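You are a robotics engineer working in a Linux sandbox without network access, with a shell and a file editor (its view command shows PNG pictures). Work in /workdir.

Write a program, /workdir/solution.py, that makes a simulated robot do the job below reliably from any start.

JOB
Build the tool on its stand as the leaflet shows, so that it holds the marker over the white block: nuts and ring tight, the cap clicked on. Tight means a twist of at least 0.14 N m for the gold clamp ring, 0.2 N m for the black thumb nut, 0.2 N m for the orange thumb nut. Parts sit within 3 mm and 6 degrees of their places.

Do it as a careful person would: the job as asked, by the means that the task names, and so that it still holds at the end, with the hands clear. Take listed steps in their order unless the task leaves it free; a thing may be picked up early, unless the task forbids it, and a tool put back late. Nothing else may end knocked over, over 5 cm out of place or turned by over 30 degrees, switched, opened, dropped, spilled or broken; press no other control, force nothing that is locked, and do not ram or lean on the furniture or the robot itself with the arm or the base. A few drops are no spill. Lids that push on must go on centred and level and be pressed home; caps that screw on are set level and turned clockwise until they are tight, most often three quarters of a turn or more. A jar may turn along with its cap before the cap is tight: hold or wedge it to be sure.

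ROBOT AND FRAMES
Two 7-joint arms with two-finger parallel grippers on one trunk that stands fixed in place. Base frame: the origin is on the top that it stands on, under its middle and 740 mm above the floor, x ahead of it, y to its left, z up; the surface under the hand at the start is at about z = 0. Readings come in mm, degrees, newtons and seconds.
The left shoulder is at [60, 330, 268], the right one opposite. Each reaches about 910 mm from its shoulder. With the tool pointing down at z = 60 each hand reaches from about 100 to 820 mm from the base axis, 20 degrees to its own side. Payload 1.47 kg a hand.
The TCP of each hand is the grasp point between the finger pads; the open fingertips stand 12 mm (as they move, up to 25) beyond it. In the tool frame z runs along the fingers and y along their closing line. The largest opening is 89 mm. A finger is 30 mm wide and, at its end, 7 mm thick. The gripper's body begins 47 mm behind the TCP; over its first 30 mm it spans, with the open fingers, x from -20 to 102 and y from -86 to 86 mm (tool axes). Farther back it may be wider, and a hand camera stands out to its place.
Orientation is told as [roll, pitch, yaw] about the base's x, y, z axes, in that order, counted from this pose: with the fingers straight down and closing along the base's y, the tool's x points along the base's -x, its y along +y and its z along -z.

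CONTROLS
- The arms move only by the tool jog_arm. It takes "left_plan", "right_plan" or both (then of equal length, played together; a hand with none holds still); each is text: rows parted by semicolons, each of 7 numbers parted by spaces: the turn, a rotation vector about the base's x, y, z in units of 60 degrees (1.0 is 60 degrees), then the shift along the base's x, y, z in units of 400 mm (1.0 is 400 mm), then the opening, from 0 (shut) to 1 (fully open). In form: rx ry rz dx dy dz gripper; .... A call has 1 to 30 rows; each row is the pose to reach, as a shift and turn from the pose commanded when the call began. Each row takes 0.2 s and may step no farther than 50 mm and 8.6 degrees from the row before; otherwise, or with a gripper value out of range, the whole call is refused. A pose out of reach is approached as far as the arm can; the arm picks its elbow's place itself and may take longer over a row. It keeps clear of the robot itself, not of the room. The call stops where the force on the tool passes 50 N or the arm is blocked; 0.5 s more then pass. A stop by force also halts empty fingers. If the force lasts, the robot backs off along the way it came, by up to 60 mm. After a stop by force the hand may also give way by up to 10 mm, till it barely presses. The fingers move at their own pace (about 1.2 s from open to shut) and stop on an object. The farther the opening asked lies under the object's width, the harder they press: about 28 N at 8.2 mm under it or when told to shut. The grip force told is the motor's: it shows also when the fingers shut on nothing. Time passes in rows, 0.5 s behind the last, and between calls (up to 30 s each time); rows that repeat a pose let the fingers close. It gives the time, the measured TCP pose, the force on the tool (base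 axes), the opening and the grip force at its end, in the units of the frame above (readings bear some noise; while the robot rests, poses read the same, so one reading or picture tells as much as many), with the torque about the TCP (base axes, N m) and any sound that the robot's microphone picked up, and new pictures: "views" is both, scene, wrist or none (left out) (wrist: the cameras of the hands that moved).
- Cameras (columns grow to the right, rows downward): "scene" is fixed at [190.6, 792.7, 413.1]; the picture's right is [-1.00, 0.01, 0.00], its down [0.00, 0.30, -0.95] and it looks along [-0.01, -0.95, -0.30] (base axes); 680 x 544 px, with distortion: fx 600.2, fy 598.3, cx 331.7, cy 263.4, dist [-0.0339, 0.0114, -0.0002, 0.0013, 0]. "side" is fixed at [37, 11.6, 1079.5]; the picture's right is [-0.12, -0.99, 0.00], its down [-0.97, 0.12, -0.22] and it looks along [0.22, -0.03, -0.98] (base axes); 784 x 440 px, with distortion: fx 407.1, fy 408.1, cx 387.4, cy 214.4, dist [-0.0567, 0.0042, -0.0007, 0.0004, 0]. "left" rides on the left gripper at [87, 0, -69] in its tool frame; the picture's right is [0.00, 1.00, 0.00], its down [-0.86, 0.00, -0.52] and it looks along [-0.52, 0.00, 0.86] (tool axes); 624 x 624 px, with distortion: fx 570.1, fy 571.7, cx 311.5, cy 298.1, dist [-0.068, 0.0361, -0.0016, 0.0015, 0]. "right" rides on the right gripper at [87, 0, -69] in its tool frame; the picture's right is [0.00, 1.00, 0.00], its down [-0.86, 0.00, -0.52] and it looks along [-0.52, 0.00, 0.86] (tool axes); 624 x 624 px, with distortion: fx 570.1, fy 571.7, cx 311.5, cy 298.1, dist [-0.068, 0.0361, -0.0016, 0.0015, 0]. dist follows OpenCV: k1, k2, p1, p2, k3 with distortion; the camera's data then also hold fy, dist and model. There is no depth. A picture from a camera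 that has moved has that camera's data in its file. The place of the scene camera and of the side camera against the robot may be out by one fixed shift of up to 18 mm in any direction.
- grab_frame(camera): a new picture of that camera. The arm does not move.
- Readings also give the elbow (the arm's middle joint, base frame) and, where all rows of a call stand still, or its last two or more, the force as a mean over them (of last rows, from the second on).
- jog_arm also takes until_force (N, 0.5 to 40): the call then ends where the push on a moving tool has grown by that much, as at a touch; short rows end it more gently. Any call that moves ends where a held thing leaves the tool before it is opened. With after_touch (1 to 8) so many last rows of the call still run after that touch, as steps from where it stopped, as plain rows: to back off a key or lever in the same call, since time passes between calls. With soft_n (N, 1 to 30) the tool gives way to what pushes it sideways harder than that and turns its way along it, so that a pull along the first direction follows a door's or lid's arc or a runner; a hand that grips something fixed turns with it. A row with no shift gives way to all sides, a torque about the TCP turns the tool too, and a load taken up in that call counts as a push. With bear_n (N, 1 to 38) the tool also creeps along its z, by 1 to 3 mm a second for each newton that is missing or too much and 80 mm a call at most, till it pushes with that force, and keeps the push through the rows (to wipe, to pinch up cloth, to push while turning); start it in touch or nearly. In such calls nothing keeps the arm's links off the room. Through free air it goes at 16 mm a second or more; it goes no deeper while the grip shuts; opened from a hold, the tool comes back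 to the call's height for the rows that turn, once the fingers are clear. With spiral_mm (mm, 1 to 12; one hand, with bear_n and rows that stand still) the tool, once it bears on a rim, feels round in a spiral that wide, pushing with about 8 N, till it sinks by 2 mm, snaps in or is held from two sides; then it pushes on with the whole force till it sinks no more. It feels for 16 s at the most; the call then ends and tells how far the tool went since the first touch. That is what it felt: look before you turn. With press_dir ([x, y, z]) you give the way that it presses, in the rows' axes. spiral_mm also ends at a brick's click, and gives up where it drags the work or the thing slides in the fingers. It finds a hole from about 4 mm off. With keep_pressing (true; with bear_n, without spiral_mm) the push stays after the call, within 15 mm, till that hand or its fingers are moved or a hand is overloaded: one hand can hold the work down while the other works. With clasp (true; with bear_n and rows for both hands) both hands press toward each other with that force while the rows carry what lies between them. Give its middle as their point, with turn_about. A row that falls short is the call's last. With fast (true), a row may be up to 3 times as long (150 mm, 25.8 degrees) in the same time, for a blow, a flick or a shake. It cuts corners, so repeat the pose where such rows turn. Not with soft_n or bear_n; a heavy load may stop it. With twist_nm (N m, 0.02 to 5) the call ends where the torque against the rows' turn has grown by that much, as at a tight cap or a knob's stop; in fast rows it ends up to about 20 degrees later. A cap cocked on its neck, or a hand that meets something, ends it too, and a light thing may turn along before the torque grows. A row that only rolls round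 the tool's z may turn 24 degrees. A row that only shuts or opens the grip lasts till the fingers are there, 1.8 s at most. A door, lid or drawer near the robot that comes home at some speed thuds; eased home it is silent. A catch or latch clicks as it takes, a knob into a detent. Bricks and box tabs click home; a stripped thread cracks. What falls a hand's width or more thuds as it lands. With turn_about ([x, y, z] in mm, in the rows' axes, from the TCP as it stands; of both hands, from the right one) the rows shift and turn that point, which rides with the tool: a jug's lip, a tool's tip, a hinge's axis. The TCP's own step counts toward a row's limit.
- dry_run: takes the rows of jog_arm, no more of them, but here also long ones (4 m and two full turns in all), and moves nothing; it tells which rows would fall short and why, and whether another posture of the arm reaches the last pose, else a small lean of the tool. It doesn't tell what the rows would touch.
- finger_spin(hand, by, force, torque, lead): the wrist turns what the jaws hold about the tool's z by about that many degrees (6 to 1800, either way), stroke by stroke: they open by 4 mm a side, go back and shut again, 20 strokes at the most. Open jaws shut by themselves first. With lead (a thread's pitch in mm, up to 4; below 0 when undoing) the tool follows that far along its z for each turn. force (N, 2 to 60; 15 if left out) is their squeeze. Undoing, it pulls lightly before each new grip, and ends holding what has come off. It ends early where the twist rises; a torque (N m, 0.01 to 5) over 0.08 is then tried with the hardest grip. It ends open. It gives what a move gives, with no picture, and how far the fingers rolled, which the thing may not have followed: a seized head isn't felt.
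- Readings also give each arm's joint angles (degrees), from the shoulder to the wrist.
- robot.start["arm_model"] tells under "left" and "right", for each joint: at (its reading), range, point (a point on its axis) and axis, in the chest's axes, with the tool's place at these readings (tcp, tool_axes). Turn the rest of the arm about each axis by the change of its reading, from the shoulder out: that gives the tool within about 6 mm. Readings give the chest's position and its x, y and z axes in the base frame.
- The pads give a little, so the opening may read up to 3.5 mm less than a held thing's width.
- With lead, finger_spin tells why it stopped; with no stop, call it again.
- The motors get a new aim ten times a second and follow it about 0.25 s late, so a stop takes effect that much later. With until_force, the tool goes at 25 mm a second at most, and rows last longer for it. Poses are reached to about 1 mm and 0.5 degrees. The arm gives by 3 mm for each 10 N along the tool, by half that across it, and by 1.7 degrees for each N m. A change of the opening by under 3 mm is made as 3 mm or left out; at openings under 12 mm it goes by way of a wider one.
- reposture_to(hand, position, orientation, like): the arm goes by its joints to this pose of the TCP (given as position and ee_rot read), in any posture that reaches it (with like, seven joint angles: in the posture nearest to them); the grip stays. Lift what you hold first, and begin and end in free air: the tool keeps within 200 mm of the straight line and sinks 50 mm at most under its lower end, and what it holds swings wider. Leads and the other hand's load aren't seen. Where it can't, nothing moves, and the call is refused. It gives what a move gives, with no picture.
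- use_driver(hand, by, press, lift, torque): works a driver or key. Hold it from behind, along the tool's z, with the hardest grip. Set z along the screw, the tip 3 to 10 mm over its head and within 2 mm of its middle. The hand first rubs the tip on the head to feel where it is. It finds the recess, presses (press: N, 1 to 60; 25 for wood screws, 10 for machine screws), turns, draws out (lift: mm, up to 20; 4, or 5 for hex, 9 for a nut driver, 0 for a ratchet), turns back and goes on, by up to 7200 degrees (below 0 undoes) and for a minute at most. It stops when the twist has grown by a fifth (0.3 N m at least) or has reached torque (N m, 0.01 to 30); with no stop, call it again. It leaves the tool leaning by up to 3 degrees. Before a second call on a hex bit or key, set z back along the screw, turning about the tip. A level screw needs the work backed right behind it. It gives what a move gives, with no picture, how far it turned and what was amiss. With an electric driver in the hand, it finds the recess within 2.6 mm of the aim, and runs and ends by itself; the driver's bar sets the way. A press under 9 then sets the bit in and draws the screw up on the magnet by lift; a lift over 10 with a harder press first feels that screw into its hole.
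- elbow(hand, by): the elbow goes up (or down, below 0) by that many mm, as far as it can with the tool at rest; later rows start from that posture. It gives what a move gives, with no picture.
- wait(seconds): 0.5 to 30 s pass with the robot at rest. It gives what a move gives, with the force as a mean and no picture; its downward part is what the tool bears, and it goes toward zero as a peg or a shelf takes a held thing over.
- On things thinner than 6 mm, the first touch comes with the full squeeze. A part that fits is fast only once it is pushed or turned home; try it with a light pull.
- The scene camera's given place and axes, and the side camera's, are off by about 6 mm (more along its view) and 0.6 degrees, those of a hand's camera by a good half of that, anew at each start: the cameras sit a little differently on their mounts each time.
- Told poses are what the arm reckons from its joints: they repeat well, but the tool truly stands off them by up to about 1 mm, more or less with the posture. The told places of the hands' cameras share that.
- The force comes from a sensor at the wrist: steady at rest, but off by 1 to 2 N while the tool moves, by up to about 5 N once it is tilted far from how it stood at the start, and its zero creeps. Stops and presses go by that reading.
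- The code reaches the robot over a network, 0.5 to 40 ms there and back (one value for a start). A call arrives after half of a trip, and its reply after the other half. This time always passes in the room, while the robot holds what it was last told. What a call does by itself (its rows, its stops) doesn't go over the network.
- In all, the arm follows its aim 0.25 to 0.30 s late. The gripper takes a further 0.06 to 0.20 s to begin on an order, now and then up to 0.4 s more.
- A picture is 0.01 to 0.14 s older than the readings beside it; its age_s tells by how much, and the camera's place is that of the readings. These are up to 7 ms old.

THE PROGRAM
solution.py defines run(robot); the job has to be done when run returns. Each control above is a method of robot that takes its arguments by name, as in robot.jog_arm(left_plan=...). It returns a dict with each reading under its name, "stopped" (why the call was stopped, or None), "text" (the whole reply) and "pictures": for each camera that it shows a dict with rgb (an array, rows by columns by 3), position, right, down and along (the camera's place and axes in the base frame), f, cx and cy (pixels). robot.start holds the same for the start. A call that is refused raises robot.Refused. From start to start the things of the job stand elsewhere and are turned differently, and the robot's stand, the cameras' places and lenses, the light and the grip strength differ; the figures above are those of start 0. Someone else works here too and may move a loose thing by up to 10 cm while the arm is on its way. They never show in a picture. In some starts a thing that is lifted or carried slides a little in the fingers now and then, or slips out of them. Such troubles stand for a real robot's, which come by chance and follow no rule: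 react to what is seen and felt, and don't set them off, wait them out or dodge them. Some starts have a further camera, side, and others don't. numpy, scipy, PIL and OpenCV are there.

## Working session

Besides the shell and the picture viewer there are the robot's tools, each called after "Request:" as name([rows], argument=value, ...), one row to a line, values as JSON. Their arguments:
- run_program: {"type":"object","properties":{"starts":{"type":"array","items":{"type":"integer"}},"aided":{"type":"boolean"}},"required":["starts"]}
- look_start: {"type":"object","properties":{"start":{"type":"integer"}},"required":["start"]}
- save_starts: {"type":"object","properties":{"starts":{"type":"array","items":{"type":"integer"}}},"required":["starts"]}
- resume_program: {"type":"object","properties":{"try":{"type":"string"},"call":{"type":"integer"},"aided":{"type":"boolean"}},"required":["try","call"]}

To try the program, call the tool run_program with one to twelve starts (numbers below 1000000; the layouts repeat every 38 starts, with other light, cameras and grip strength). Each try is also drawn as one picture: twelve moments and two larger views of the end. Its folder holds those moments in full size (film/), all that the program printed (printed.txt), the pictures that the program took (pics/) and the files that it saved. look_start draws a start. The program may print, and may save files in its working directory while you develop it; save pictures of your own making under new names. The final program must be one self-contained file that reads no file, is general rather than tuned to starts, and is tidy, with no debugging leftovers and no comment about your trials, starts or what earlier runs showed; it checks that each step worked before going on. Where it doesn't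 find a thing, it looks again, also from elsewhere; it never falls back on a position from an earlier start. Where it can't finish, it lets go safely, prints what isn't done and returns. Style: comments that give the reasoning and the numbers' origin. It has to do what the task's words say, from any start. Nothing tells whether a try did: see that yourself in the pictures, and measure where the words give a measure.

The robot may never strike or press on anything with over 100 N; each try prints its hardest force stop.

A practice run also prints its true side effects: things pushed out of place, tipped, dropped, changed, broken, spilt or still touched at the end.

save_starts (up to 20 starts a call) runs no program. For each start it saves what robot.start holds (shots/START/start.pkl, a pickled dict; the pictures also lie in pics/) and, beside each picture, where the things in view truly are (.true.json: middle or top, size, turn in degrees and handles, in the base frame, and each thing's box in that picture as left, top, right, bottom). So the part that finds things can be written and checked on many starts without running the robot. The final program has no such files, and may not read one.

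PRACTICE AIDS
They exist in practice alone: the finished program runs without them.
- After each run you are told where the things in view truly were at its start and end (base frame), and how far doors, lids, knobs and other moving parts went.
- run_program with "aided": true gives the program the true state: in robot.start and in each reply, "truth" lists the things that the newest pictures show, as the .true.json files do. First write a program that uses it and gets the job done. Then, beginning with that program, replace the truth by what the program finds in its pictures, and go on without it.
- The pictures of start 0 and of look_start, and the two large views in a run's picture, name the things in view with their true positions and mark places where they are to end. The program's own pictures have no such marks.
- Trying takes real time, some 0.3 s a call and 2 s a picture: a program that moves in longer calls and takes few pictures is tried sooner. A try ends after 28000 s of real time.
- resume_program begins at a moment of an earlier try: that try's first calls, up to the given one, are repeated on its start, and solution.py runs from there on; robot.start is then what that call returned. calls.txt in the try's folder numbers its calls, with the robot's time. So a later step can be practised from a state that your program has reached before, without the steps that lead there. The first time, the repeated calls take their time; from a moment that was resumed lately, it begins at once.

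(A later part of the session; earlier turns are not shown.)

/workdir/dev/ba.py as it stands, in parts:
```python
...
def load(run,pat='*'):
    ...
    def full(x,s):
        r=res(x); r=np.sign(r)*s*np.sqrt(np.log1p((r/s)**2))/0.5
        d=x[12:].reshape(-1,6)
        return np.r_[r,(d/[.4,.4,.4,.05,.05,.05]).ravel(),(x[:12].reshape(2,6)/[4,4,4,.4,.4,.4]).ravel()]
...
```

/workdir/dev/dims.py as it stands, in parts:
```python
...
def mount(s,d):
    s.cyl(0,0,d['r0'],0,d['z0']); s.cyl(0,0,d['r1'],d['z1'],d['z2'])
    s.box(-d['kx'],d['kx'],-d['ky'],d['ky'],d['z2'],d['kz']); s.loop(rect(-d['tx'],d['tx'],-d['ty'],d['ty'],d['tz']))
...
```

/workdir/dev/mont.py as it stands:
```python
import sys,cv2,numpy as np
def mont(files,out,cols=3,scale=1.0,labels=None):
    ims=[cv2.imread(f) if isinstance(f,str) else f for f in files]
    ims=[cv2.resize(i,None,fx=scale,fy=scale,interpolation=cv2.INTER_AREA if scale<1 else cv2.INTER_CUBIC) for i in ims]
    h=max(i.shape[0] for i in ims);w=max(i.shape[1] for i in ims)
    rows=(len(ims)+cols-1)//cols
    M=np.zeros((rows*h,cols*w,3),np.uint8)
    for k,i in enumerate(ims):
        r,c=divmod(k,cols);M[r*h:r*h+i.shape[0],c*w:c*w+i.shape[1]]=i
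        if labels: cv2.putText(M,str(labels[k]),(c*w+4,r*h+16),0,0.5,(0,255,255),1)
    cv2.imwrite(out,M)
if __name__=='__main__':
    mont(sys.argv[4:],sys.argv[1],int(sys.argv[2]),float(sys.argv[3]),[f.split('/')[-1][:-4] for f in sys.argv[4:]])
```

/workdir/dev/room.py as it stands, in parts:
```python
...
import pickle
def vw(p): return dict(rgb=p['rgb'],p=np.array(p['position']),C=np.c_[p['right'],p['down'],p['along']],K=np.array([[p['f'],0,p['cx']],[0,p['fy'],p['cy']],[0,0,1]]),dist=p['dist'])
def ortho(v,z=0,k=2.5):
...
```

View /workdir/view/a.png

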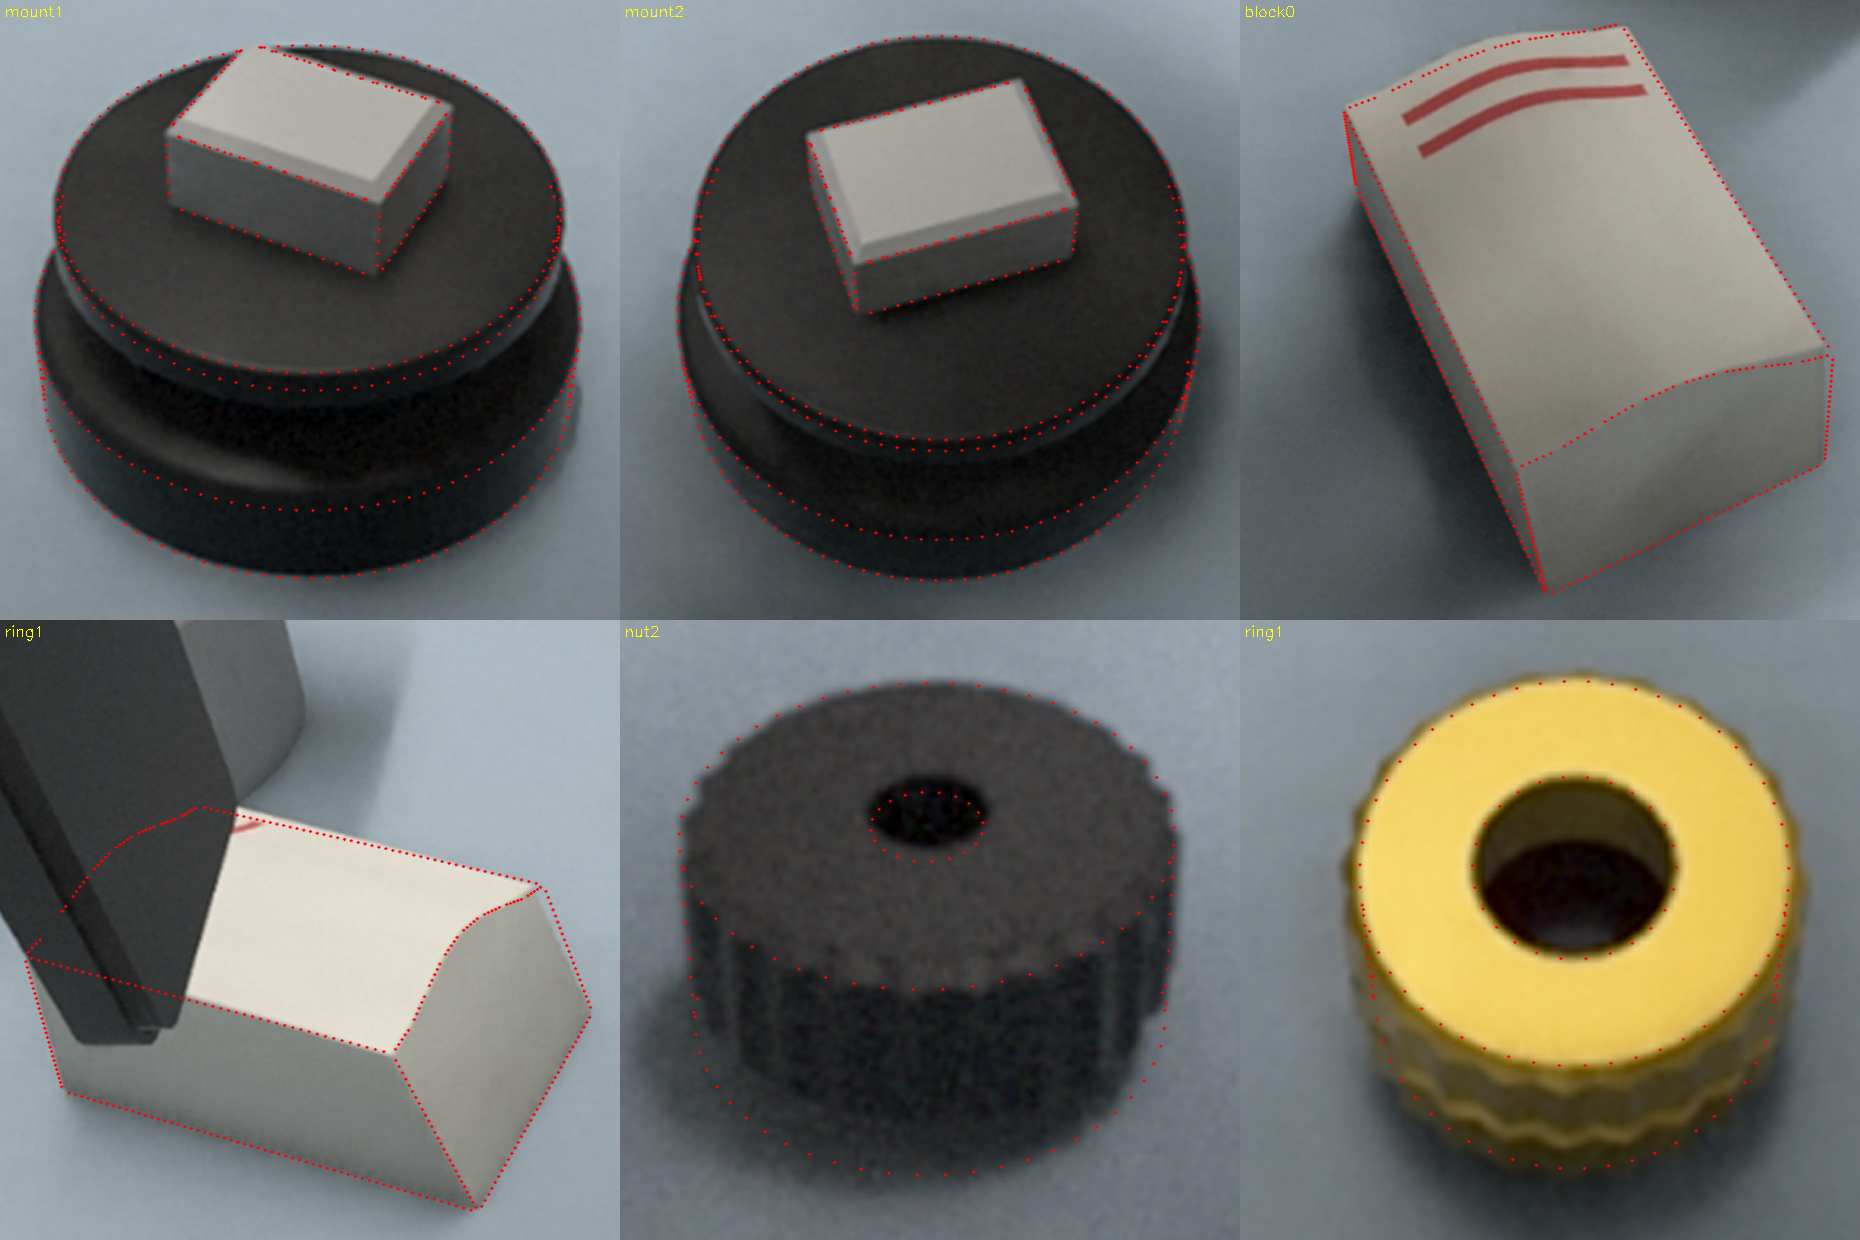

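```bash
cd /workdir; cat > src/a_head.py <<'E'
"""Build the marker tool on its test stand, in the leaflet's order.

The hand cameras find every part by fitting a wire model of it to the edges in
their pictures. Each part is picked from above, measured again in the fingers,
set on its place with a watch on the force, and then checked in a picture.

Units are mm, degrees and newtons. A pose is a 4 x 4 matrix. The sizes of the
parts, the gripper and the furniture were measured in close hand-camera
pictures taken from several sides.
"""
import functools
import itertools

import cv2
import numpy as np
from scipy import fft
from scipy.spatial import ConvexHull
from scipy.spatial.transform import Rotation


class Trouble(Exception):
    """A move or a check went wrong; the step may be tried again."""


# ---------------------------------------------------------------- geometry

def pose(x=0.0, y=0.0, z=0.0, yaw=0.0, pitch=0.0, roll=0.0):
    T = np.eye(4)
    T[:3, :3] = Rotation.from_euler("xyz", [roll, pitch, yaw], degrees=True).as_matrix()
    T[:3, 3] = x, y, z
    return T


def inverse(T):
    out = np.eye(4)
    out[:3, :3] = T[:3, :3].T
    out[:3, 3] = -T[:3, :3].T @ T[:3, 3]
    return out


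def carry(T, points):
    return np.asarray(points, float) @ T[:3, :3].T + T[:3, 3]


def shifted(T, x=0.0, y=0.0, z=0.0):
    """T moved along the base's axes."""
    out = T.copy()
    out[:3, 3] += x, y, z
    return out


def twisted(T, twist, centre):
    """T turned about a point by twist[3:] (a rotation vector in radians) and moved by twist[:3]."""
    step = np.eye(4)
    step[:3, :3] = Rotation.from_rotvec(twist[3:]).as_matrix()
    step[:3, 3] = centre - step[:3, :3] @ centre + twist[:3]
    return step @ T


def turned(T, yaw, centre):
    """T turned about the upright through a point."""
    return twisted(T, np.array([0, 0, 0, 0, 0, np.radians(yaw)]), np.asarray(centre, float))


def turn_between(A, B):
    """The rotation vector (degrees, base axes) that takes A's axes to B's."""
    return Rotation.from_matrix(B[:3, :3] @ A[:3, :3].T).as_rotvec(degrees=True)


def yaw_of(T):
    return np.degrees(np.arctan2(T[1, 0], T[0, 0]))


def tilt_of(T):
    return np.degrees(np.arccos(np.clip(T[2, 2], -1, 1)))


def wrap(angle, period=360.0):
    return (angle + period / 2) % period - period / 2


def norm(v):
    return np.linalg.norm(v, axis=-1)


def rectangle(x0, x1, y0, y1, z):
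    return np.array([(x0, y0, z), (x1, y0, z), (x1, y1, z), (x0, y1, z)], float)


def faces_of(corners):
    """The planes (outward normal, offset) of the convex hull of some points."""
    return np.unique(ConvexHull(corners).equations.round(4), axis=0)


def blocked(solids, points, eye, slack=0.3):
    """Which points are hidden from the eye by convex solids, each shrunk by the slack."""
    hidden = np.zeros(len(points), bool)
    for faces in solids:
        height = points @ faces[:, :3].T + faces[:, 3] + slack
        rate = (eye - points) @ faces[:, :3].T
        at = -height / np.where(rate == 0, 1e-9, rate)
        hidden |= np.where(rate >= 0, at, 1).min(1) > np.where(rate < 0, at, 0).max(1).clip(0)
    return hidden


DOWN = pose(pitch=180)      # the tool's axes with the fingers straight down


def tool_pose(point, yaw, pitch=0.0):
    """Fingers down at a point; yaw is the way the hand's camera faces."""
    return pose(*point, yaw=yaw, pitch=pitch) @ DOWN

E
cat > src/b_shapes.py <<'E'

# ---------------------------------------------------------------- wire models

class Shape:
    """A rigid thing in its own frame: points along its edges, and convex solids that hide them.

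    Every point has a tangent and a weight. A point with a radius lies on a
    cylinder's axis and stands for the cylinder's outline, wherever the eye is.
    """

    def __init__(self, gap=1.5):
        self.gap = gap
        self.rows = np.zeros((0, 8))
        self.corners = []

    def line(self, a, b, weight=1.0, radius=0.0):
        a, b = np.array(a, float), np.array(b, float)
        count = max(2, round(norm(b - a) / self.gap))
        rows = np.tile(np.r_[a, (b - a) / norm(b - a), radius, weight], (count, 1))
        rows[:, :3] += np.outer(np.arange(1, count + 1) / (count + 1), b - a)
        self.rows = np.r_[self.rows, rows]

    def loop(self, points, weight=1.0):
        for a, b in zip(points, np.roll(points, -1, 0)):
            self.line(a, b, weight)

    def circle(self, x, y, z, r, weight=1.0):
        a = np.linspace(0, 2 * np.pi, max(24, round(2 * np.pi * r / self.gap)), endpoint=False)
        zero = 0 * a
        self.rows = np.r_[self.rows, np.c_[x + r * np.cos(a), y + r * np.sin(a), z + zero,
                                           -np.sin(a), np.cos(a), zero, zero, weight + zero]]

    def box(self, x0, x1, y0, y1, z0, z1, foot=0.3):
        """The foot counts less, as the shadow on the table blurs it."""
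        low, high = rectangle(x0, x1, y0, y1, z0), rectangle(x0, x1, y0, y1, z1)
        self.loop(low, foot)
        self.loop(high)
        for a, b in zip(low, high):
            self.line(a, b)
        self.corners.append(np.r_[low, high])

    def cylinder(self, x, y, r, z0, z1, top=1.0, foot=0.3, side=1.0):
        for sign in (-1, 1):
            self.line((x, y, z0), (x, y, z1), side, sign * r)
        self.circle(x, y, z0, r, foot)
        self.circle(x, y, z1, r, top)
        self.corners.append(np.array([(x + r * np.cos(a), y + r * np.sin(a), z)
                                      for a in np.arange(16) * np.pi / 8 for z in (z0, z1)]))

    def pin(self, x, y, r, z0, z1):
        """A stud or rod: its end tapers over 2.5 mm to half its width."""
        self.cylinder(x, y, r, z0, z1 - 2.5, top=0, foot=0)
        self.circle(x, y, z1, r / 2, 0.3)

    @functools.cached_property
    def edges(self):
        return self.rows[self.rows[:, 7] > 0]

    @functools.cached_property
    def solids(self):
        return [faces_of(c) for c in self.corners]

    @functools.cached_property
    def bounds(self):
        """The box round each solid, as its lowest and highest corner."""
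        return np.array([(c.min(0), c.max(0)) for c in self.corners])

    @functools.cached_property
    def middle(self):
        return (self.bounds.min((0, 1)) + self.bounds.max((0, 1))) / 2

    def outline(self, eye):
        """The edge points as they appear from an eye given in the shape's frame."""
        point, tangent, radius = self.edges[:, :3], self.edges[:, 3:6], self.edges[:, 6]
        across = eye - point
        across -= tangent * (across * tangent).sum(1)[:, None]
        distance = np.maximum(norm(across), np.abs(radius) + 1)
        across /= distance[:, None]
        sine = np.abs(radius) / distance
        return (point + (radius * np.sqrt(1 - sine ** 2))[:, None] * np.cross(tangent, across)
                + (np.abs(radius) * sine)[:, None] * across)


STUDS = (-115.0, -60.0)     # along the stand, whose x runs from the studs to the peg
STUD_TOP = 107.0
PEG = 85.0
PLATE_TOP = 12.0


def stand_shape():
    s = Shape(2.5)
    s.box(-154.6, 154.6, -59.6, 59.6, 0, PLATE_TOP, foot=0)
    s.loop(rectangle(-45, 45, -53, -37, PLATE_TOP + 0.2), 1.5)       # the label
    for x, y in itertools.product((-144, 144), (-49, 49)):
        s.circle(x, y, PLATE_TOP + 0.5, 4.5, 0.3)                   # the screws
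    for x in STUDS:
        s.cylinder(x, 0, 2.7, PLATE_TOP, 92, top=0, foot=0, side=0.5)
        s.pin(x, 0, 2.9, 92, STUD_TOP)
    s.box(PEG - 8, PEG + 8, -6, 6, PLATE_TOP, 18)
    return s


def rack_shape():
    s = Shape(2.5)
    s.box(-115, 115, -29.9, 29.9, 0, 20, foot=0)
    s.cylinder(90, 0, 13.9, 20, 60)                                  # the marker's cup
    return s


def easel_shape():
    """The leaflet, 420 mm wide, leans back at 60 degrees on a foot 190 mm deep."""
    s = Shape(6)
    sheet = np.array([(0, -210, 3), (0, 210, 3), (150, 210, 265), (150, -210, 265)], float)
    s.loop(sheet)
    s.corners.append(np.r_[sheet, rectangle(0, 190, -210, 210, 0)])
    return s


def mount_shape():
    s = Shape()
    s.cylinder(0, 0, 27.8, 0, 9.9, top=0.5, foot=0.5)
    s.cylinder(0, 0, 24.5, 20, 24.3, foot=0)
    s.box(-11.05, 11.05, -8.05, 8.05, 24.3, 33.2, foot=0.5)          # the key for the block
    return s


def block_shape():
    """Its ends slope, and its top is a wave across the width; two stripes lie near the +x end."""
    s = Shape(2)
    profile = [(-27, 30.2), (-20, 32.2), (-13.5, 35.2), (-7, 38.2), (0, 40.2), (7, 40.2),
               (13.5, 38.9), (20, 37.5), (27, 37)]
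    ends = [np.array([(sign * (45 - 0.255 * z), y, z) for y, z in [(-27, 0)] + profile + [(27, 0)]])
            for sign in (-1, 1)]
    for end in ends:
        for k in range(len(end) - 1):
            s.line(end[k], end[k + 1], 1.0 if k in (0, len(end) - 2) else 0.3)
        s.line(end[0], end[-1], 0.6)
    for k in (0, 1, -2, -1):
        s.line(ends[0][k], ends[1][k], 0.6 if k in (0, -1) else 1.0)
    s.corners.append(np.concatenate([end[[0, 1, 6, -2, -1]] for end in ends]))
    return s


def post_shape():
    """A 25 mm profile with a slot in each face and a bore."""
    s = Shape(1.2)
    for quarter, y in itertools.product(range(4), (-1, 1)):
        T = pose(yaw=90 * quarter)
        for a, b, weight in (((12.45, 3 * y, 75), (12.45, 11.4 * y, 75), 1),
                             ((12.45, 3 * y, 0), (12.45, 11.4 * y, 0), 0.3),
                             ((7.15, 0, 75), (7.15, 2.6 * y, 75), 1),
                             ((7.15, 2.9 * y, 75), (10.2, 5.6 * y, 75), 1),
                             ((12.45, 3 * y, 0), (12.45, 3 * y, 75), 0.25),
                             ((12.45, 11.4 * y, 0), (12.45, 11.4 * y, 75), 0.25)):
            s.line(*carry(T, [a, b]), weight)
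    s.circle(0, 0, 75, 3.15)
    s.corners.append(np.r_[rectangle(-12.45, 12.45, -11.4, 11.4, 0), rectangle(-11.4, 11.4, -12.45, 12.45, 0),
                           rectangle(-12.45, 12.45, -11.4, 11.4, 75), rectangle(-11.4, 11.4, -12.45, 12.45, 75)])
    return s


BAR_HOLES = (-84.6, -29.6)  # along the body, whose x runs from the bar to the foot
ROD_HOLE = (78.4, 14.0)
COLUMN_STUD = 57.4


def body_shape():
    s = Shape(2)
    s.box(-101.4, -10.9, -16.85, 16.85, 0, 13.8)                     # bar
    s.box(64.3, 101.3, -23.9, 23.9, 0, 23.8)                         # foot
    s.box(50.6, 64.3, -11.4, 11.4, 0, 88.8)                          # column
    s.pin(COLUMN_STUD, 0, 2.95, 88.8, 108)
    for x in BAR_HOLES:
        s.circle(x, 0, 13.8, 3.3)
    for y in (-1, 1):
        s.circle(ROD_HOLE[0], y * ROD_HOLE[1], 23.8, 3.1)
        s.line((-10.9, 8.85 * y, 14.9), (50.6, 8.85 * y, 69.4))      # strut
        s.line((0, 8.85 * y, 1.9), (50.6, 8.85 * y, 46.7))
    s.corners.append(np.array([(x, y, z) for y in (-8.85, 8.85)
                               for x, z in ((-10.9, 0), (-10.9, 14.9), (50.6, 69.4), (50.6, 46.7), (-2, 0))]))
    return s


def nut_shape():
    s = Shape(1.2)
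    s.cylinder(0, 0, 12.9, 3.5, 14.3, foot=0.15)
    s.circle(0, 0, 15, 3.2, 1.5)
    s.corners.append(np.r_[rectangle(-6, 6, -6, 6, 0), rectangle(-6, 6, -6, 6, 4)])
    return s


def ring_shape():
    s = Shape(1.2)
    s.cylinder(0, 0, 13.4, 0.5, 14, top=0, foot=0.15, side=0.5)
    s.circle(0, 0, 15.2, 13.0)
    s.circle(0, 0, 15.2, 6.2, 1.5)
    return s


CARRIAGE_HOLES = -25.7
HOLDER = 23.3


def carriage_shape():
    s = Shape()
    s.box(-36.5, -13.9, -23.85, 23.85, 0, 29.7)                      # sliding block
    s.box(-13.9, 14, -8.8, 8.8, 0, 25.5)                             # arm
    s.cylinder(HOLDER, 0, 13, 0, 29.9)
    s.cylinder(HOLDER, 0, 9.45, 29.9, 36)                            # the thread for the ring
    s.circle(HOLDER, 0, 36, 7.05)
    for y in (-1, 1):
        s.circle(CARRIAGE_HOLES, y * ROD_HOLE[1], 29.7, 3.3)
    return s


def plate_shape():
    s = Shape()
    s.box(-22, 22, -24, 24, 0, 11.9)
    for x, y in ((-11, 0), (10, -14), (10, 14)):
        s.circle(x, y, 11.9, 3.35)
    return s


def rod_shape():
    s = Shape()
    s.pin(0, 0, 3, 2.5, 95)
    s.circle(0, 0, 0, 1.5, 0.3)
    return s


def spring_shape():
    s = Shape()
    s.cylinder(0, 0, 5.2, 0, 34, top=0.5, foot=0.5)
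    return s


def marker_shape():
    """From the tip up: nib, cone, barrel with its collar, and the red end that takes the cap."""
    s = Shape()
    s.cylinder(0, 0, 5.5, 0, 37, top=0, foot=0, side=0)
    s.cylinder(0, 0, 6.85, 37, 40, top=0.5, foot=0.5)
    s.cylinder(0, 0, 6.1, 40, 97, foot=0)
    s.cylinder(0, 0, 5.1, 97, 121, top=0, foot=0)
    s.circle(0, 0, 122, 4.8)
    return s


def cap_shape():
    s = Shape()
    s.cylinder(0, 0, 7.3, 0, 47.5, top=0, foot=1)
    s.circle(0, 0, 49, 6.4)
    return s


SHAPES = {"stand": stand_shape(), "rack": rack_shape(), "easel": easel_shape(), "mount": mount_shape(),
          "block": block_shape(), "post": post_shape(), "body": body_shape(), "black nut": nut_shape(),
          "orange nut": nut_shape(), "ring": ring_shape(), "carriage": carriage_shape(),
          "plate": plate_shape(), "rod": rod_shape(), "spring": spring_shape(), "marker": marker_shape(),
          "cap": cap_shape()}

FULL_OPENING = 88.8


def fingertip(opening):
    """How far the tips stand beyond the TCP: each finger swings on a 55 mm link."""
    return np.sqrt(55 ** 2 - (opening / 2 - 9) ** 2) - 30


def hand_boxes(opening):
    """Boxes (lowest and highest corner, tool frame) round the gripper; the first two are the pads."""
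    half, tip = opening / 2, fingertip(opening)
    finger = [((-15.5, half, tip - 41), (15.5, half + 6.5, tip)),
              ((-10, half + 6.5, tip - 41), (10, half + 14, tip - 7)),
              ((-15, min(half + 2, 30), -47), (15, half + 22, tip - 39)),
              ((-9, half + 10, -75), (9, 54 + 0.39 * opening, tip - 56))]
    boxes = []
    for low, high in finger:
        boxes += [(low, high), ((low[0], -high[1], low[2]), (high[0], -low[1], high[2]))]
    return np.array(boxes + [((-22, -53, -80), (31, 53, -47)),       # palm
                             ((-38, -53, -230), (38, 53, -80)),      # housing and flange
                             ((-57, -18, -121), (-30, 18, -81)),     # box on the far side
                             ((38, -8, -128), (80, 8, -85)),         # stalk
                             ((73, -16, -101), (112, 16, -64))], float)      # camera

E
cat > src/c_vision.py <<'E'

# ---------------------------------------------------------------- pictures

# The hand camera's told place in the tool frame; its columns are right, down and along.
CAMERA = np.array([[0, -0.85514, -0.5184, 87], [1, 0, 0, 0], [0, -0.5184, 0.85514, -69], [0, 0, 0, 1.0]])


class View:
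    """A hand camera's picture. hand.mount corrects the camera's told place."""

    def __init__(self, picture, hand, opening):
        self.hand, self.opening = hand, opening
        self.rgb = np.asarray(picture["rgb"])
        self.told = np.eye(4)
        self.told[:3, :3] = Rotation.from_matrix(
            np.c_[picture["right"], picture["down"], picture["along"]]).as_matrix()
        self.told[:3, 3] = picture["position"]
        self.tool = self.told @ inverse(CAMERA)
        self.focal = np.array([picture["f"], picture.get("fy", picture["f"])])
        self.centre = np.array([picture["cx"], picture["cy"]])
        self.dist = np.array(picture.get("dist", np.zeros(5)))
        self.size = np.array(self.rgb.shape[1::-1])

    @property
    def camera(self):
        return self.told @ self.hand.mount

    @property
    def eye(self):
        return self.camera[:3, 3]

    def project(self, points):
        """Pixels and depths of base-frame points; what is behind or far aside lands off the picture."""
        local = carry(inverse(self.camera), points)
        depth = local[..., 2]
        x, y = (np.clip(local[..., k] / np.maximum(depth, 1), -0.9, 0.9) for k in (0, 1))
        k1, k2, p1, p2 = self.dist[:4]
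        r2 = x * x + y * y
        radial = 1 + k1 * r2 + k2 * r2 * r2
        bent = np.stack([x * radial + 2 * p1 * x * y + p2 * (r2 + 2 * x * x),
                         y * radial + p1 * (r2 + 2 * y * y) + 2 * p2 * x * y], -1)
        return np.where(depth[..., None] > 10, bent * self.focal + self.centre, -500), depth

    def inside(self, pixels, border=6):
        return ((pixels > border) & (pixels < self.size - 1 - border)).all(-1)

    @functools.cached_property
    def fingers(self):
        """The fingers as solids in the tool frame, a little oversize."""
        grow = np.array([[-1.0, -0.7, -1.0], [1.0, 0.7, 1.0]])
        return [faces_of(list(itertools.product(*(box + grow).T))) for box in hand_boxes(self.opening)[:6]]

    def behind_fingers(self, points):
        to_tool = inverse(self.tool)
        return blocked(self.fingers, carry(to_tool, points), carry(to_tool, self.eye), 0)

    @functools.cached_property
    def open_mask(self):
        """1 where the picture shows the room, 0 on the fingers and just beside them."""
        mask = np.ones(self.rgb.shape[:2], np.uint8)
        for box in hand_boxes(self.opening)[:6]:
            corners = carry(self.tool, list(itertools.product(*box.T)))
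            cv2.fillConvexPoly(mask, cv2.convexHull(self.project(corners)[0].astype(np.int32)), 0)
        return cv2.erode(mask, np.ones((25, 25), np.uint8))

    @functools.cached_property
    def smooth(self):
        return cv2.GaussianBlur(self.rgb.astype(np.float32), (0, 0), 0.8)

    @functools.cached_property
    def slopes(self):
        """Colour steps per pixel across and down, in units of the picture's own grain."""
        slopes = [cv2.Sobel(self.smooth, cv2.CV_32F, dx, 1 - dx) / 8 for dx in (1, 0)]
        grain = max(float(np.median(norm(slopes[0][::3, ::3]))), 0.7)
        return [s / grain for s in slopes]

    @functools.cached_property
    def table_colour(self):
        """The table is the large bluish area."""
        pixels = self.smooth[::6, ::6].reshape(-1, 3)
        blueness = (pixels[:, 2] - pixels[:, 0]) / (pixels.sum(1) + 60)
        return np.median(pixels[blueness >= np.percentile(blueness, 70)], 0)

    def colours(self, points):
        """The colours at those of the points that are in the picture."""
        pixels = self.project(points)[0]
        column, row = pixels[self.inside(pixels, 1)].round().astype(int).T
        return self.smooth[row, column]

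    def edge_offsets(self, pixels, normals, reach):
        """For each pixel, how far along its normal the likeliest edge lies, and how clear it is (0 to 1)."""
        steps = np.arange(-reach - 0.5, reach + 0.75, 0.5)
        along = np.c_[-normals[:, 1], normals[:, 0]]
        rise = sideways = 0
        for aside in (-1.5, 0, 1.5):
            grid = (pixels[:, None] + steps[:, None] * normals[:, None] + aside * along[:, None]).astype(np.float32)
            dx, dy = (cv2.remap(s, grid, None, cv2.INTER_CUBIC) / 3 for s in self.slopes)
            rise = rise + dx * normals[:, None, :1] + dy * normals[:, None, 1:]
            sideways = sideways + dx * along[:, None, :1] + dy * along[:, None, 1:]
        rise, sideways = norm(rise), norm(sideways)
        inner = rise[:, 1:-1]
        peaks = (inner >= rise[:, :-2]) & (inner > rise[:, 2:]) & (sideways[:, 1:-1] < 0.5 * inner + 0.7)
        merit = peaks * np.sqrt(inner) * np.exp(-0.75 * (steps[1:-1] / reach) ** 2)
        row, best = np.arange(len(pixels)), merit.argmax(1)
        before, peak, after = (rise[row, best + k] for k in range(3))
        found = merit[row, best] > 0
        offset = steps[best + 1] + 0.25 * (before - after) / np.minimum(before - 2 * peak + after, -1e-6)
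        return np.where(found, offset, 0), found * np.clip((peak - 1.3) / 3, 0, 1)


class Sight:
    """The edges of a shape that a view can show, when the shape stands about at the pose T.

    others are (shape, pose) pairs that may stand in the way.
    """

    def __init__(self, view, shape, T, others=()):
        self.view = view
        points = shape.outline(carry(inverse(T), view.eye))
        world = carry(T, points)
        pixels, depth = view.project(world)
        free = ~blocked(shape.solids, points, carry(inverse(T), view.eye))
        keep = free & view.inside(pixels)
        keep[keep] = ~view.behind_fingers(world[keep])
        for other, there in others:
            back = inverse(there)
            keep[keep] = ~blocked(other.solids, carry(back, world[keep]), carry(back, view.eye), -0.7)
        # An edge counts by its length in the picture, up to 2.5 pixels for each point.
        step = norm(view.project(world + 0.1 * shape.edges[:, 3:6] @ T[:3, :3].T)[0] - pixels) * 10
        keep &= step > 0.25 * view.focal[0] / np.maximum(depth, 1)
        self.points, self.tangents = points[keep], shape.edges[keep, 3:6]
        self.weight = (shape.edges[:, 7] * np.minimum(step * shape.gap / 2.5, 1))[keep]
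        self.share = shape.edges[keep, 7].sum() / max(shape.edges[free, 7].sum(), 1e-9)

    def measure(self, T, reach):
        world = carry(T, self.points)
        pixels, depth = self.view.project(world)
        tangent = self.view.project(world + 0.1 * self.tangents @ T[:3, :3].T)[0] - pixels
        normals = np.c_[-tangent[:, 1], tangent[:, 0]] / np.maximum(norm(tangent), 1e-9)[:, None]
        return (world, pixels, depth, normals) + self.view.edge_offsets(pixels, normals, reach)

    def equations(self, T, centre, reach):
        """Normal equations for the twist about the centre that lays the edges on the picture's."""
        if len(self.points) < 6:
            return np.zeros((6, 6)), np.zeros(6)
        world, pixels, depth, normals, offset, clear = self.measure(T, reach)
        view = self.view
        scaled = normals * view.focal
        push = np.c_[scaled, -(normals * (pixels - view.centre)).sum(1)] / depth[:, None] @ view.camera[:3, :3].T
        jacobian = np.c_[push, np.cross(world - centre, push)]
        weight = self.weight * clear / (1 + (offset / (0.4 * reach)) ** 2) ** 2
        return jacobian.T @ (jacobian * weight[:, None]), jacobian.T @ (weight * offset)

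    def support(self, T, within=1.2):
        """The share of these edges that the picture bears out."""
        if len(self.points) < 6:
            return 0.0
        offset, clear = self.measure(T, 2)[4:]
        return float(np.average(np.minimum(2 * clear, 1) * (np.abs(offset) < within), weights=self.weight))


ON_TABLE = (20, 20, 0.01, 0.005, 0.005, 20)      # how far a standing thing's pose is free: mm, then degrees


def fit(views, shape, T, free=ON_TABLE, reaches=(6, 4, 3, 2, 2), others=(), axes=None):
    """Lay the shape on the edges in the views. Returns its pose and the edges' support (0 to 1).

    free is the spread expected about T, in the base's axes or in the given ones.
    """
    centre = carry(T, shape.middle)
    frame = np.kron(np.eye(2), np.eye(3) if axes is None else axes[:3, :3])
    prior = frame @ np.diag(np.r_[free[:3], np.radians(free[3:])] ** -2.0) @ frame.T
    moved, sights = np.zeros(6), []
    for turn, reach in enumerate(reaches):
        if turn % 2 == 0:
            sights = [Sight(view, shape, T, others) for view in views]
        for _ in range(2):
            A, b = prior.copy(), -prior @ moved
            for sight in sights:
                more_A, more_b = sight.equations(T, centre + moved[:3], reach)
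                A, b = A + more_A, b + more_b
            step = np.linalg.solve(A, b)
            T = twisted(T, step, centre + moved[:3])
            moved += step
    seen = [s.weight.sum() + 1e-9 for s in sights]
    return T, float(np.average([s.support(T) for s in sights], weights=seen))


def edge_field(image, blur):
    """Edge directions as complex numbers of twice their angle: length 1 on a clear edge, 0 on none."""
    image = cv2.GaussianBlur(np.sqrt(image + 8), (0, 0), 0.7)
    dx, dy = cv2.Sobel(image, cv2.CV_32F, 1, 0), cv2.Sobel(image, cv2.CV_32F, 0, 1)
    real, imaginary = (dx * dx - dy * dy).sum(2), 2 * (dx * dy).sum(2)
    power = np.hypot(real, imaginary)
    # Only the crest of an edge counts, so that a strong edge is no wider than a faint one.
    scale = 1 / (cv2.dilate(power, np.ones((3, 3), np.uint8)) + max(12 * np.median(power[power > 0]), 1.5))
    return cv2.GaussianBlur(real * scale, (0, 0), blur) + 1j * cv2.GaussianBlur(imaginary * scale, (0, 0), blur)


# For the search, each kind's top face: its height, the grid's pitch, and the turns to try.
TOP_FACES = {"stand": (12, 3.0, np.arange(-111, -68, 1.5)), "rack": (20, 2.5, np.arange(-150, -29, 2.5)),
             "mount": (24.3, 1.5, [0]), "block": (35, 2.0, np.arange(0, 180, 6)),
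             "post": (75, 1.0, np.arange(0, 90, 9)), "body": (13.8, 2.0, np.arange(0, 180, 4)),
             "black nut": (14.5, 1.0, [0]), "orange nut": (14.5, 1.0, [0]), "ring": (15, 1.0, [0]),
             "carriage": (29.7, 1.5, np.arange(0, 360, 7.5)), "plate": (11.9, 1.5, np.arange(0, 90, 6))}
# The turns that look alike to that search; the whole model then tells them apart.
LOOK_ALIKE = {"mount": range(0, 180, 20), "block": (0, 180), "body": (0, 180), "plate": (0, 90, 180, 270)}


def top_face(kind):
    """The level edges of the top face, about their own middle; and that middle."""
    edges = SHAPES[kind].edges
    slack = 6 if kind == "block" else 1
    edges = edges[(np.abs(edges[:, 2] - TOP_FACES[kind][0]) < slack) & (np.abs(edges[:, 5]) < 0.5)]
    if kind == "mount":
        edges = edges[norm(edges[:, :2]) > 20]
    middle = (edges[:, :2].min(0) + edges[:, :2].max(0)) / 2
    return edges[:, :2] - middle, np.arctan2(edges[:, 4], edges[:, 3]), middle


def candidates(view, kind, around, radius, count):
    """The likeliest poses of a standing thing: its top face is slid over a plan of the picture."""
    height, pitch, yaws = TOP_FACES[kind]
    points, angles, middle = top_face(kind)
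    size = fft.next_fast_len(int(2 * (radius + norm(points).max() + norm(middle)) / pitch))
    axis = (np.arange(size) - size // 2) * pitch
    x, y = np.meshgrid(around[0] + axis, around[1] + axis)
    pixels, depth = view.project(np.stack([x, y, np.full_like(x, height)], -1))
    pixels = pixels.astype(np.float32)
    valid = cv2.remap(view.open_mask, pixels, None, cv2.INTER_NEAREST) * (depth < 750)
    if valid.sum() < 50:
        return []
    coarse = pitch * view.focal[0] / np.median(depth[valid > 0])
    source = cv2.GaussianBlur(view.smooth, (0, 0), 0.35 * coarse) if coarse > 1.3 else view.smooth
    plan = cv2.remap(source, pixels, None, cv2.INTER_LINEAR, borderMode=cv2.BORDER_REPLICATE)
    field = edge_field(plan * valid[..., None].astype(np.float32), 0.9)
    spectrum = fft.fft2((field * cv2.erode(valid, np.ones((9, 9), np.uint8))).astype(np.complex64))
    best, best_yaw = np.full((size, size), -1, np.float32), np.zeros((size, size))
    for yaw in yaws:
        column, row = (points @ pose(yaw=yaw)[:2, :2].T / pitch).round().astype(int).T
        stamp = np.zeros((size, size), np.complex64)
        np.add.at(stamp, (row, column), -np.exp(2j * (angles + np.radians(yaw))) / len(points))
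        score = fft.ifft2(spectrum * fft.fft2(stamp).conj()).real
        best_yaw[score > best] = yaw
        best = np.maximum(best, score)
    apart = 2 * int(9 / pitch) + 1
    peak = (best == cv2.dilate(best, np.ones((apart, apart), np.uint8))) & (best > 0.13)
    rows, columns = np.nonzero(peak & (np.hypot(x - around[0], y - around[1]) < radius + norm(middle)))
    order = np.argsort(-best[rows, columns])[:count]
    return [[pose(x[r, c], y[r, c], 0, best_yaw[r, c] + alike) @ pose(*-middle) for alike in LOOK_ALIKE.get(kind, (0,))]
            for r, c in zip(rows[order], columns[order])]


def patch(x0, x1, y0, y1, z):
    return np.array([(x, y, z) for x in np.linspace(x0, x1, 5) for y in np.linspace(y0, y1, 5)])


def hoop(r, z, count=16):
    a = np.arange(count) * 2 * np.pi / count
    return np.c_[r * np.cos(a), r * np.sin(a), np.full(count, z)]


# Spots on each kind that show its own colour from above.
SWATCHES = {"stand": patch(-30, 60, -25, 45, 12), "rack": patch(-105, 60, 15, 25, 20), "mount": hoop(19, 24.3),
            "block": patch(-25, 10, -15, 15, 38), "post": hoop(5.3, 75), "body": patch(-75, -40, -12, 12, 13.8),
            "black nut": hoop(8, 15), "orange nut": hoop(8, 15), "ring": hoop(9.6, 15),
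            "carriage": patch(-33, -18, -7, 7, 29.7), "plate": patch(-3, 18, -8, 8, 11.9)}


def right_colour(view, kind, T):
    """Whether the thing's colour fits its kind. Shares of red, green and blue bear any light."""
    colours = view.colours(carry(T, SWATCHES[kind]))
    if len(colours) < 5:
        return False
    red, green, blue = colour = np.median(colours, 0) + 3
    light = colour.sum() / view.table_colour.sum()
    warm = np.log(red / blue) - np.log(view.table_colour[0] / view.table_colour[2])
    if kind == "orange nut":
        return red > 1.55 * green and red > 2 * blue
    if kind == "ring":
        return green > 1.5 * blue and 0.95 * green < red < 1.55 * green
    if kind == "plate":
        return green > 1.35 * red and green > blue
    if kind == "rack":
        return red > 1.1 * green > 1.2 * blue
    grey = colour.max() < 1.45 * colour.min() and warm > 0.08
    return grey and (light < 0.75 if kind in ("black nut", "mount") else light > 0.45)


def striped_end(view, T):
    """How much redder the block is near its +x end than near the other."""
    def redness(sign):
        colours = view.colours(carry(T, [(sign * x, y, 39) for x in np.arange(16, 29) for y in (-8, 0, 8)]))
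        return np.mean(colours[:, 0] / (colours[:, 1] + 5)) if len(colours) else 1.0
    return redness(1) - redness(-1)


def search(view, kind, around, radius, count=4, others=()):
    """The standing things of one kind in a view, best first, as (support, pose)."""
    shape, found = SHAPES[kind], []
    for turns in candidates(view, kind, around, radius, count):
        if not any(right_colour(view, kind, T) for T in turns):
            continue
        if kind == "block":
            turns = [max(turns, key=lambda T: striped_end(view, T))]
        # The search is good to about 3 mm, which is more pixels in a near picture.
        reach = int(np.clip(3 * view.focal[0] / norm(turns[0][:3, 3] - view.eye), 4, 10))
        tries = [fit([view], shape, T, reaches=(reach, 3), others=others) for T in turns]
        T, support = fit([view], shape, max(tries, key=lambda t: t[1])[0], reaches=(3, 2, 2), others=others)
        if kind == "block" and striped_end(view, T) < 0.08:
            continue
        if right_colour(view, kind, T):
            found.append((support * min(1.0, 0.4 + Sight(view, shape, T).share), T))
    return sorted(found, key=lambda f: -f[0])

E
cat > dev/lib.py <<'E'
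"""loads the src parts as one module namespace"""
import glob,sys,types,pickle,os,json
m=types.ModuleType('sol')
for f in sorted(glob.glob('/workdir/src/[a-y]_*.py')): exec(compile(open(f).read(),f,'exec'),m.__dict__)
globals().update({k:v for k,v in m.__dict__.items() if not k.startswith('__')})
class FakeHand:
    def __init__(s,e=np.zeros(6)):
        s.mount=np.eye(4); s.mount[:3,3]=e[:3]; s.mount[:3,:3]=Rotation.from_rotvec(e[3:],degrees=True).as_matrix()
def overlay(view,items,zoom=None,size=620,gamma=.7,rot=True):
    im=(255*(view.rgb[:,:,::-1]/255.)**gamma).astype(np.uint8); P=[]
    for it in items:
        sh,T=it[:2]; sh=SHAPES[sh] if isinstance(sh,str) else sh
        s=Sight(view,sh,T); P.append(view.project(carry(T,s.points))[0])
    A=np.concatenate(P) if P else np.zeros((0,2))
    if zoom and len(A): lo=A.min(0)-zoom; hi=A.max(0)+zoom
    else: lo=np.zeros(2); hi=view.size
    z=size/max(hi-lo); im=cv2.warpAffine(im,np.array([[z,0,-z*lo[0]],[0,z,-z*lo[1]]]),(size,size),flags=cv2.INTER_CUBIC)
    for k,p in enumerate(P):
        for u in (p-lo)*z: cv2.circle(im,(int(u[0]*16),int(u[1]*16)),12,[(0,0,255),(0,255,0),(255,0,255),(0,255,255)][k%4],-1,cv2.LINE_AA,4)
    return cv2.rotate(im,cv2.ROTATE_180) if rot else im
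NAMES={'block mount':'mount','white sample block':'block','profile post':'post','tool body':'body','marker carriage':'carriage','green spring plate':'plate','black thumb nut':'black nut','orange thumb nut':'orange nut','gold clamp ring':'ring','guide rod':'rod','coil spring':'spring','tracing marker':'marker','red pen cap':'cap'}
def truth(i):
    T={}
    for c in ['side','scene','left','right']:
        for t in json.load(open(f'/workdir/shots/{i%38}/pics/000_{c}.true.json'))['things']:
            T[(t['name'],tuple(t['centre']))]=(NAMES[t['name']],np.array(t['centre']),t['yaw'])
    return list(T.values())
E
cat > dev/t1.py <<'E'
import sys; sys.path.insert(0,'/workdir/dev')
from lib import *
import time
from mont import mont
ims=[]
for i in range(int(sys.argv[1]),int(sys.argv[2])):
    s=pickle.load(open(f'shots/{i}/start.pkl','rb')); TR=truth(i)
    for c in('left','right'):
        v=View(s['pictures'][c],FakeHand(),88.8); around=v.eye[:2]+[230,0]; items=[]; t=time.time()
        for kind in TOP_FACES:
            res=search(v,kind,around,300)
            tr=[t for t in TR if t[0]==kind]; hit=set()
            for sup,T in res:
                d=[norm(t[1][:2]-T[:2,3]) for t in tr]
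                if d and min(d)<10: k=int(np.argmin(d)); hit.add(k); print(i,c,kind,'ok %.2f d=%.1f dyaw=%.0f'%(sup,d[k],wrap(yaw_of(T)-tr[k][2]))) 
                elif sup>.3: print(i,c,kind,'   FALSE' if tr else '  ?',round(sup,2),T[:2,3].round(),round(yaw_of(T)))
                if sup>.45: items.append((kind,T))
            for k,tt in enumerate(tr):
                if k not in hit and Sight(v,SHAPES[kind],pose(*tt[1][:2],0,tt[2])).share>.8: print(i,c,kind,'      MISSED',tt)
        print('time',time.time()-t); ims.append(overlay(v,items))
mont(ims,'view/a.png',3)
E
python3 dev/t1.py 3 6
```

```text
3 left stand   ? 0.44 [578.  86.] -92
3 left post    FALSE 0.31 [786.  54.] 63
3 left body ok 0.87 d=1.8 dyaw=-0
3 left body    FALSE 0.31 [566.  40.] 88
3 left black nut ok 0.94 d=1.9 dyaw=46
3 left black nut ok 0.84 d=2.2 dyaw=-101
3 left black nut    FALSE 0.63 [420.  19.] -5
3 left carriage ok 0.90 d=2.1 dyaw=-0
3 left carriage    FALSE 0.47 [472.  71.] 42
3 left carriage    FALSE 0.31 [542.  80.] -14
time 1.5425562858581543
3 right stand   ? 0.37 [ 472. -200.] -90
3 right rack   ? 0.63 [ 446. -233.] -90
3 right rack   ? 0.55 [ 446. -194.] -90
3 right rack   ? 0.54 [ 446. -273.] -90
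3 right mount ok 0.82 d=2.7 dyaw=180
3 right mount    FALSE 0.31 [562. -22.] 124
3 right post    FALSE 0.34 [ 329. -119.] 88
3 right body    FALSE 0.4 [533.  59.] 87
3 right body    FALSE 0.36 [854.  15.] 14
3 right body    FALSE 0.32 [530.  37.] 92
3 right black nut ok 0.81 d=2.4 dyaw=-107
3 right black nut    FALSE 0.55 [425.  32.] 10
3 right carriage ok 0.47 d=4.1 dyaw=-3
time 1.5120470523834229
4 left block    FALSE 0.5 [441. 124.] -97
4 left block    FALSE 0.32 [469. 289.] -5
4 left post ok 0.89 d=3.3 dyaw=179
4 left post    FALSE 0.33 [769. 304.] 70
4 left black nut    FALSE 0.64 [784. 306.] 7
4 left black nut    FALSE 0.45 [681. 427.] 0
4 left orange nut ok 0.98 d=3.7 dyaw=-161
time 1.2589399814605713
4 right stand   ? 0.37 [ 750. -120.] -90
4 right stand   ? 0.32 [ 750. -148.] -90
4 right mount ok 0.87 d=4.0 dyaw=180
4 right body    FALSE 0.38 [505.  45.] 175
4 right body    FALSE 0.37 [706.  -4.] 89
4 right body    FALSE 0.36 [706.  41.] 89
4 right black nut    FALSE 0.43 [ 463. -104.] -4
4 right black nut    FALSE 0.35 [444. -85.] 1
time 1.2382738590240479
5 left mount    FALSE 0.36 [631.  56.] -176
5 left mount    FALSE 0.33 [633.  24.] 103
5 left block    FALSE 0.48 [535. -73.] -93
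5 left block    FALSE 0.42 [ 535. -102.] -92
5 left post ok 0.87 d=5.0 dyaw=0
5 left post    FALSE 0.33 [844. 156.] 74
5 left black nut ok 0.77 d=5.0 dyaw=-33
5 left carriage ok 0.93 d=5.6 dyaw=-0
5 left carriage    FALSE 0.46 [474.   2.] 9
5 left plate ok 0.39 d=2.5 dyaw=0
time 1.5138907432556152
5 right stand   ? 0.53 [ 454. -271.] -88
5 right stand   ? 0.53 [ 454. -291.] -88
5 right stand   ? 0.46 [ 455. -318.] -88
5 right rack   ? 0.66 [ 429. -298.] -88
5 right rack   ? 0.55 [ 428. -331.] -90
5 right rack   ? 0.39 [ 428. -355.] -90
5 right rack   ? 0.39 [ 428. -369.] -90
5 right mount ok 0.45 d=2.2 dyaw=169
5 right block ok 0.85 d=1.3 dyaw=0
5 right block    FALSE 0.33 [ 397. -519.] -82
5 right body    FALSE 0.3 [ 391. -466.] 104
5 right orange nut    FALSE 0.39 [ 440. -383.] -4
time 1.2935400009155273
```

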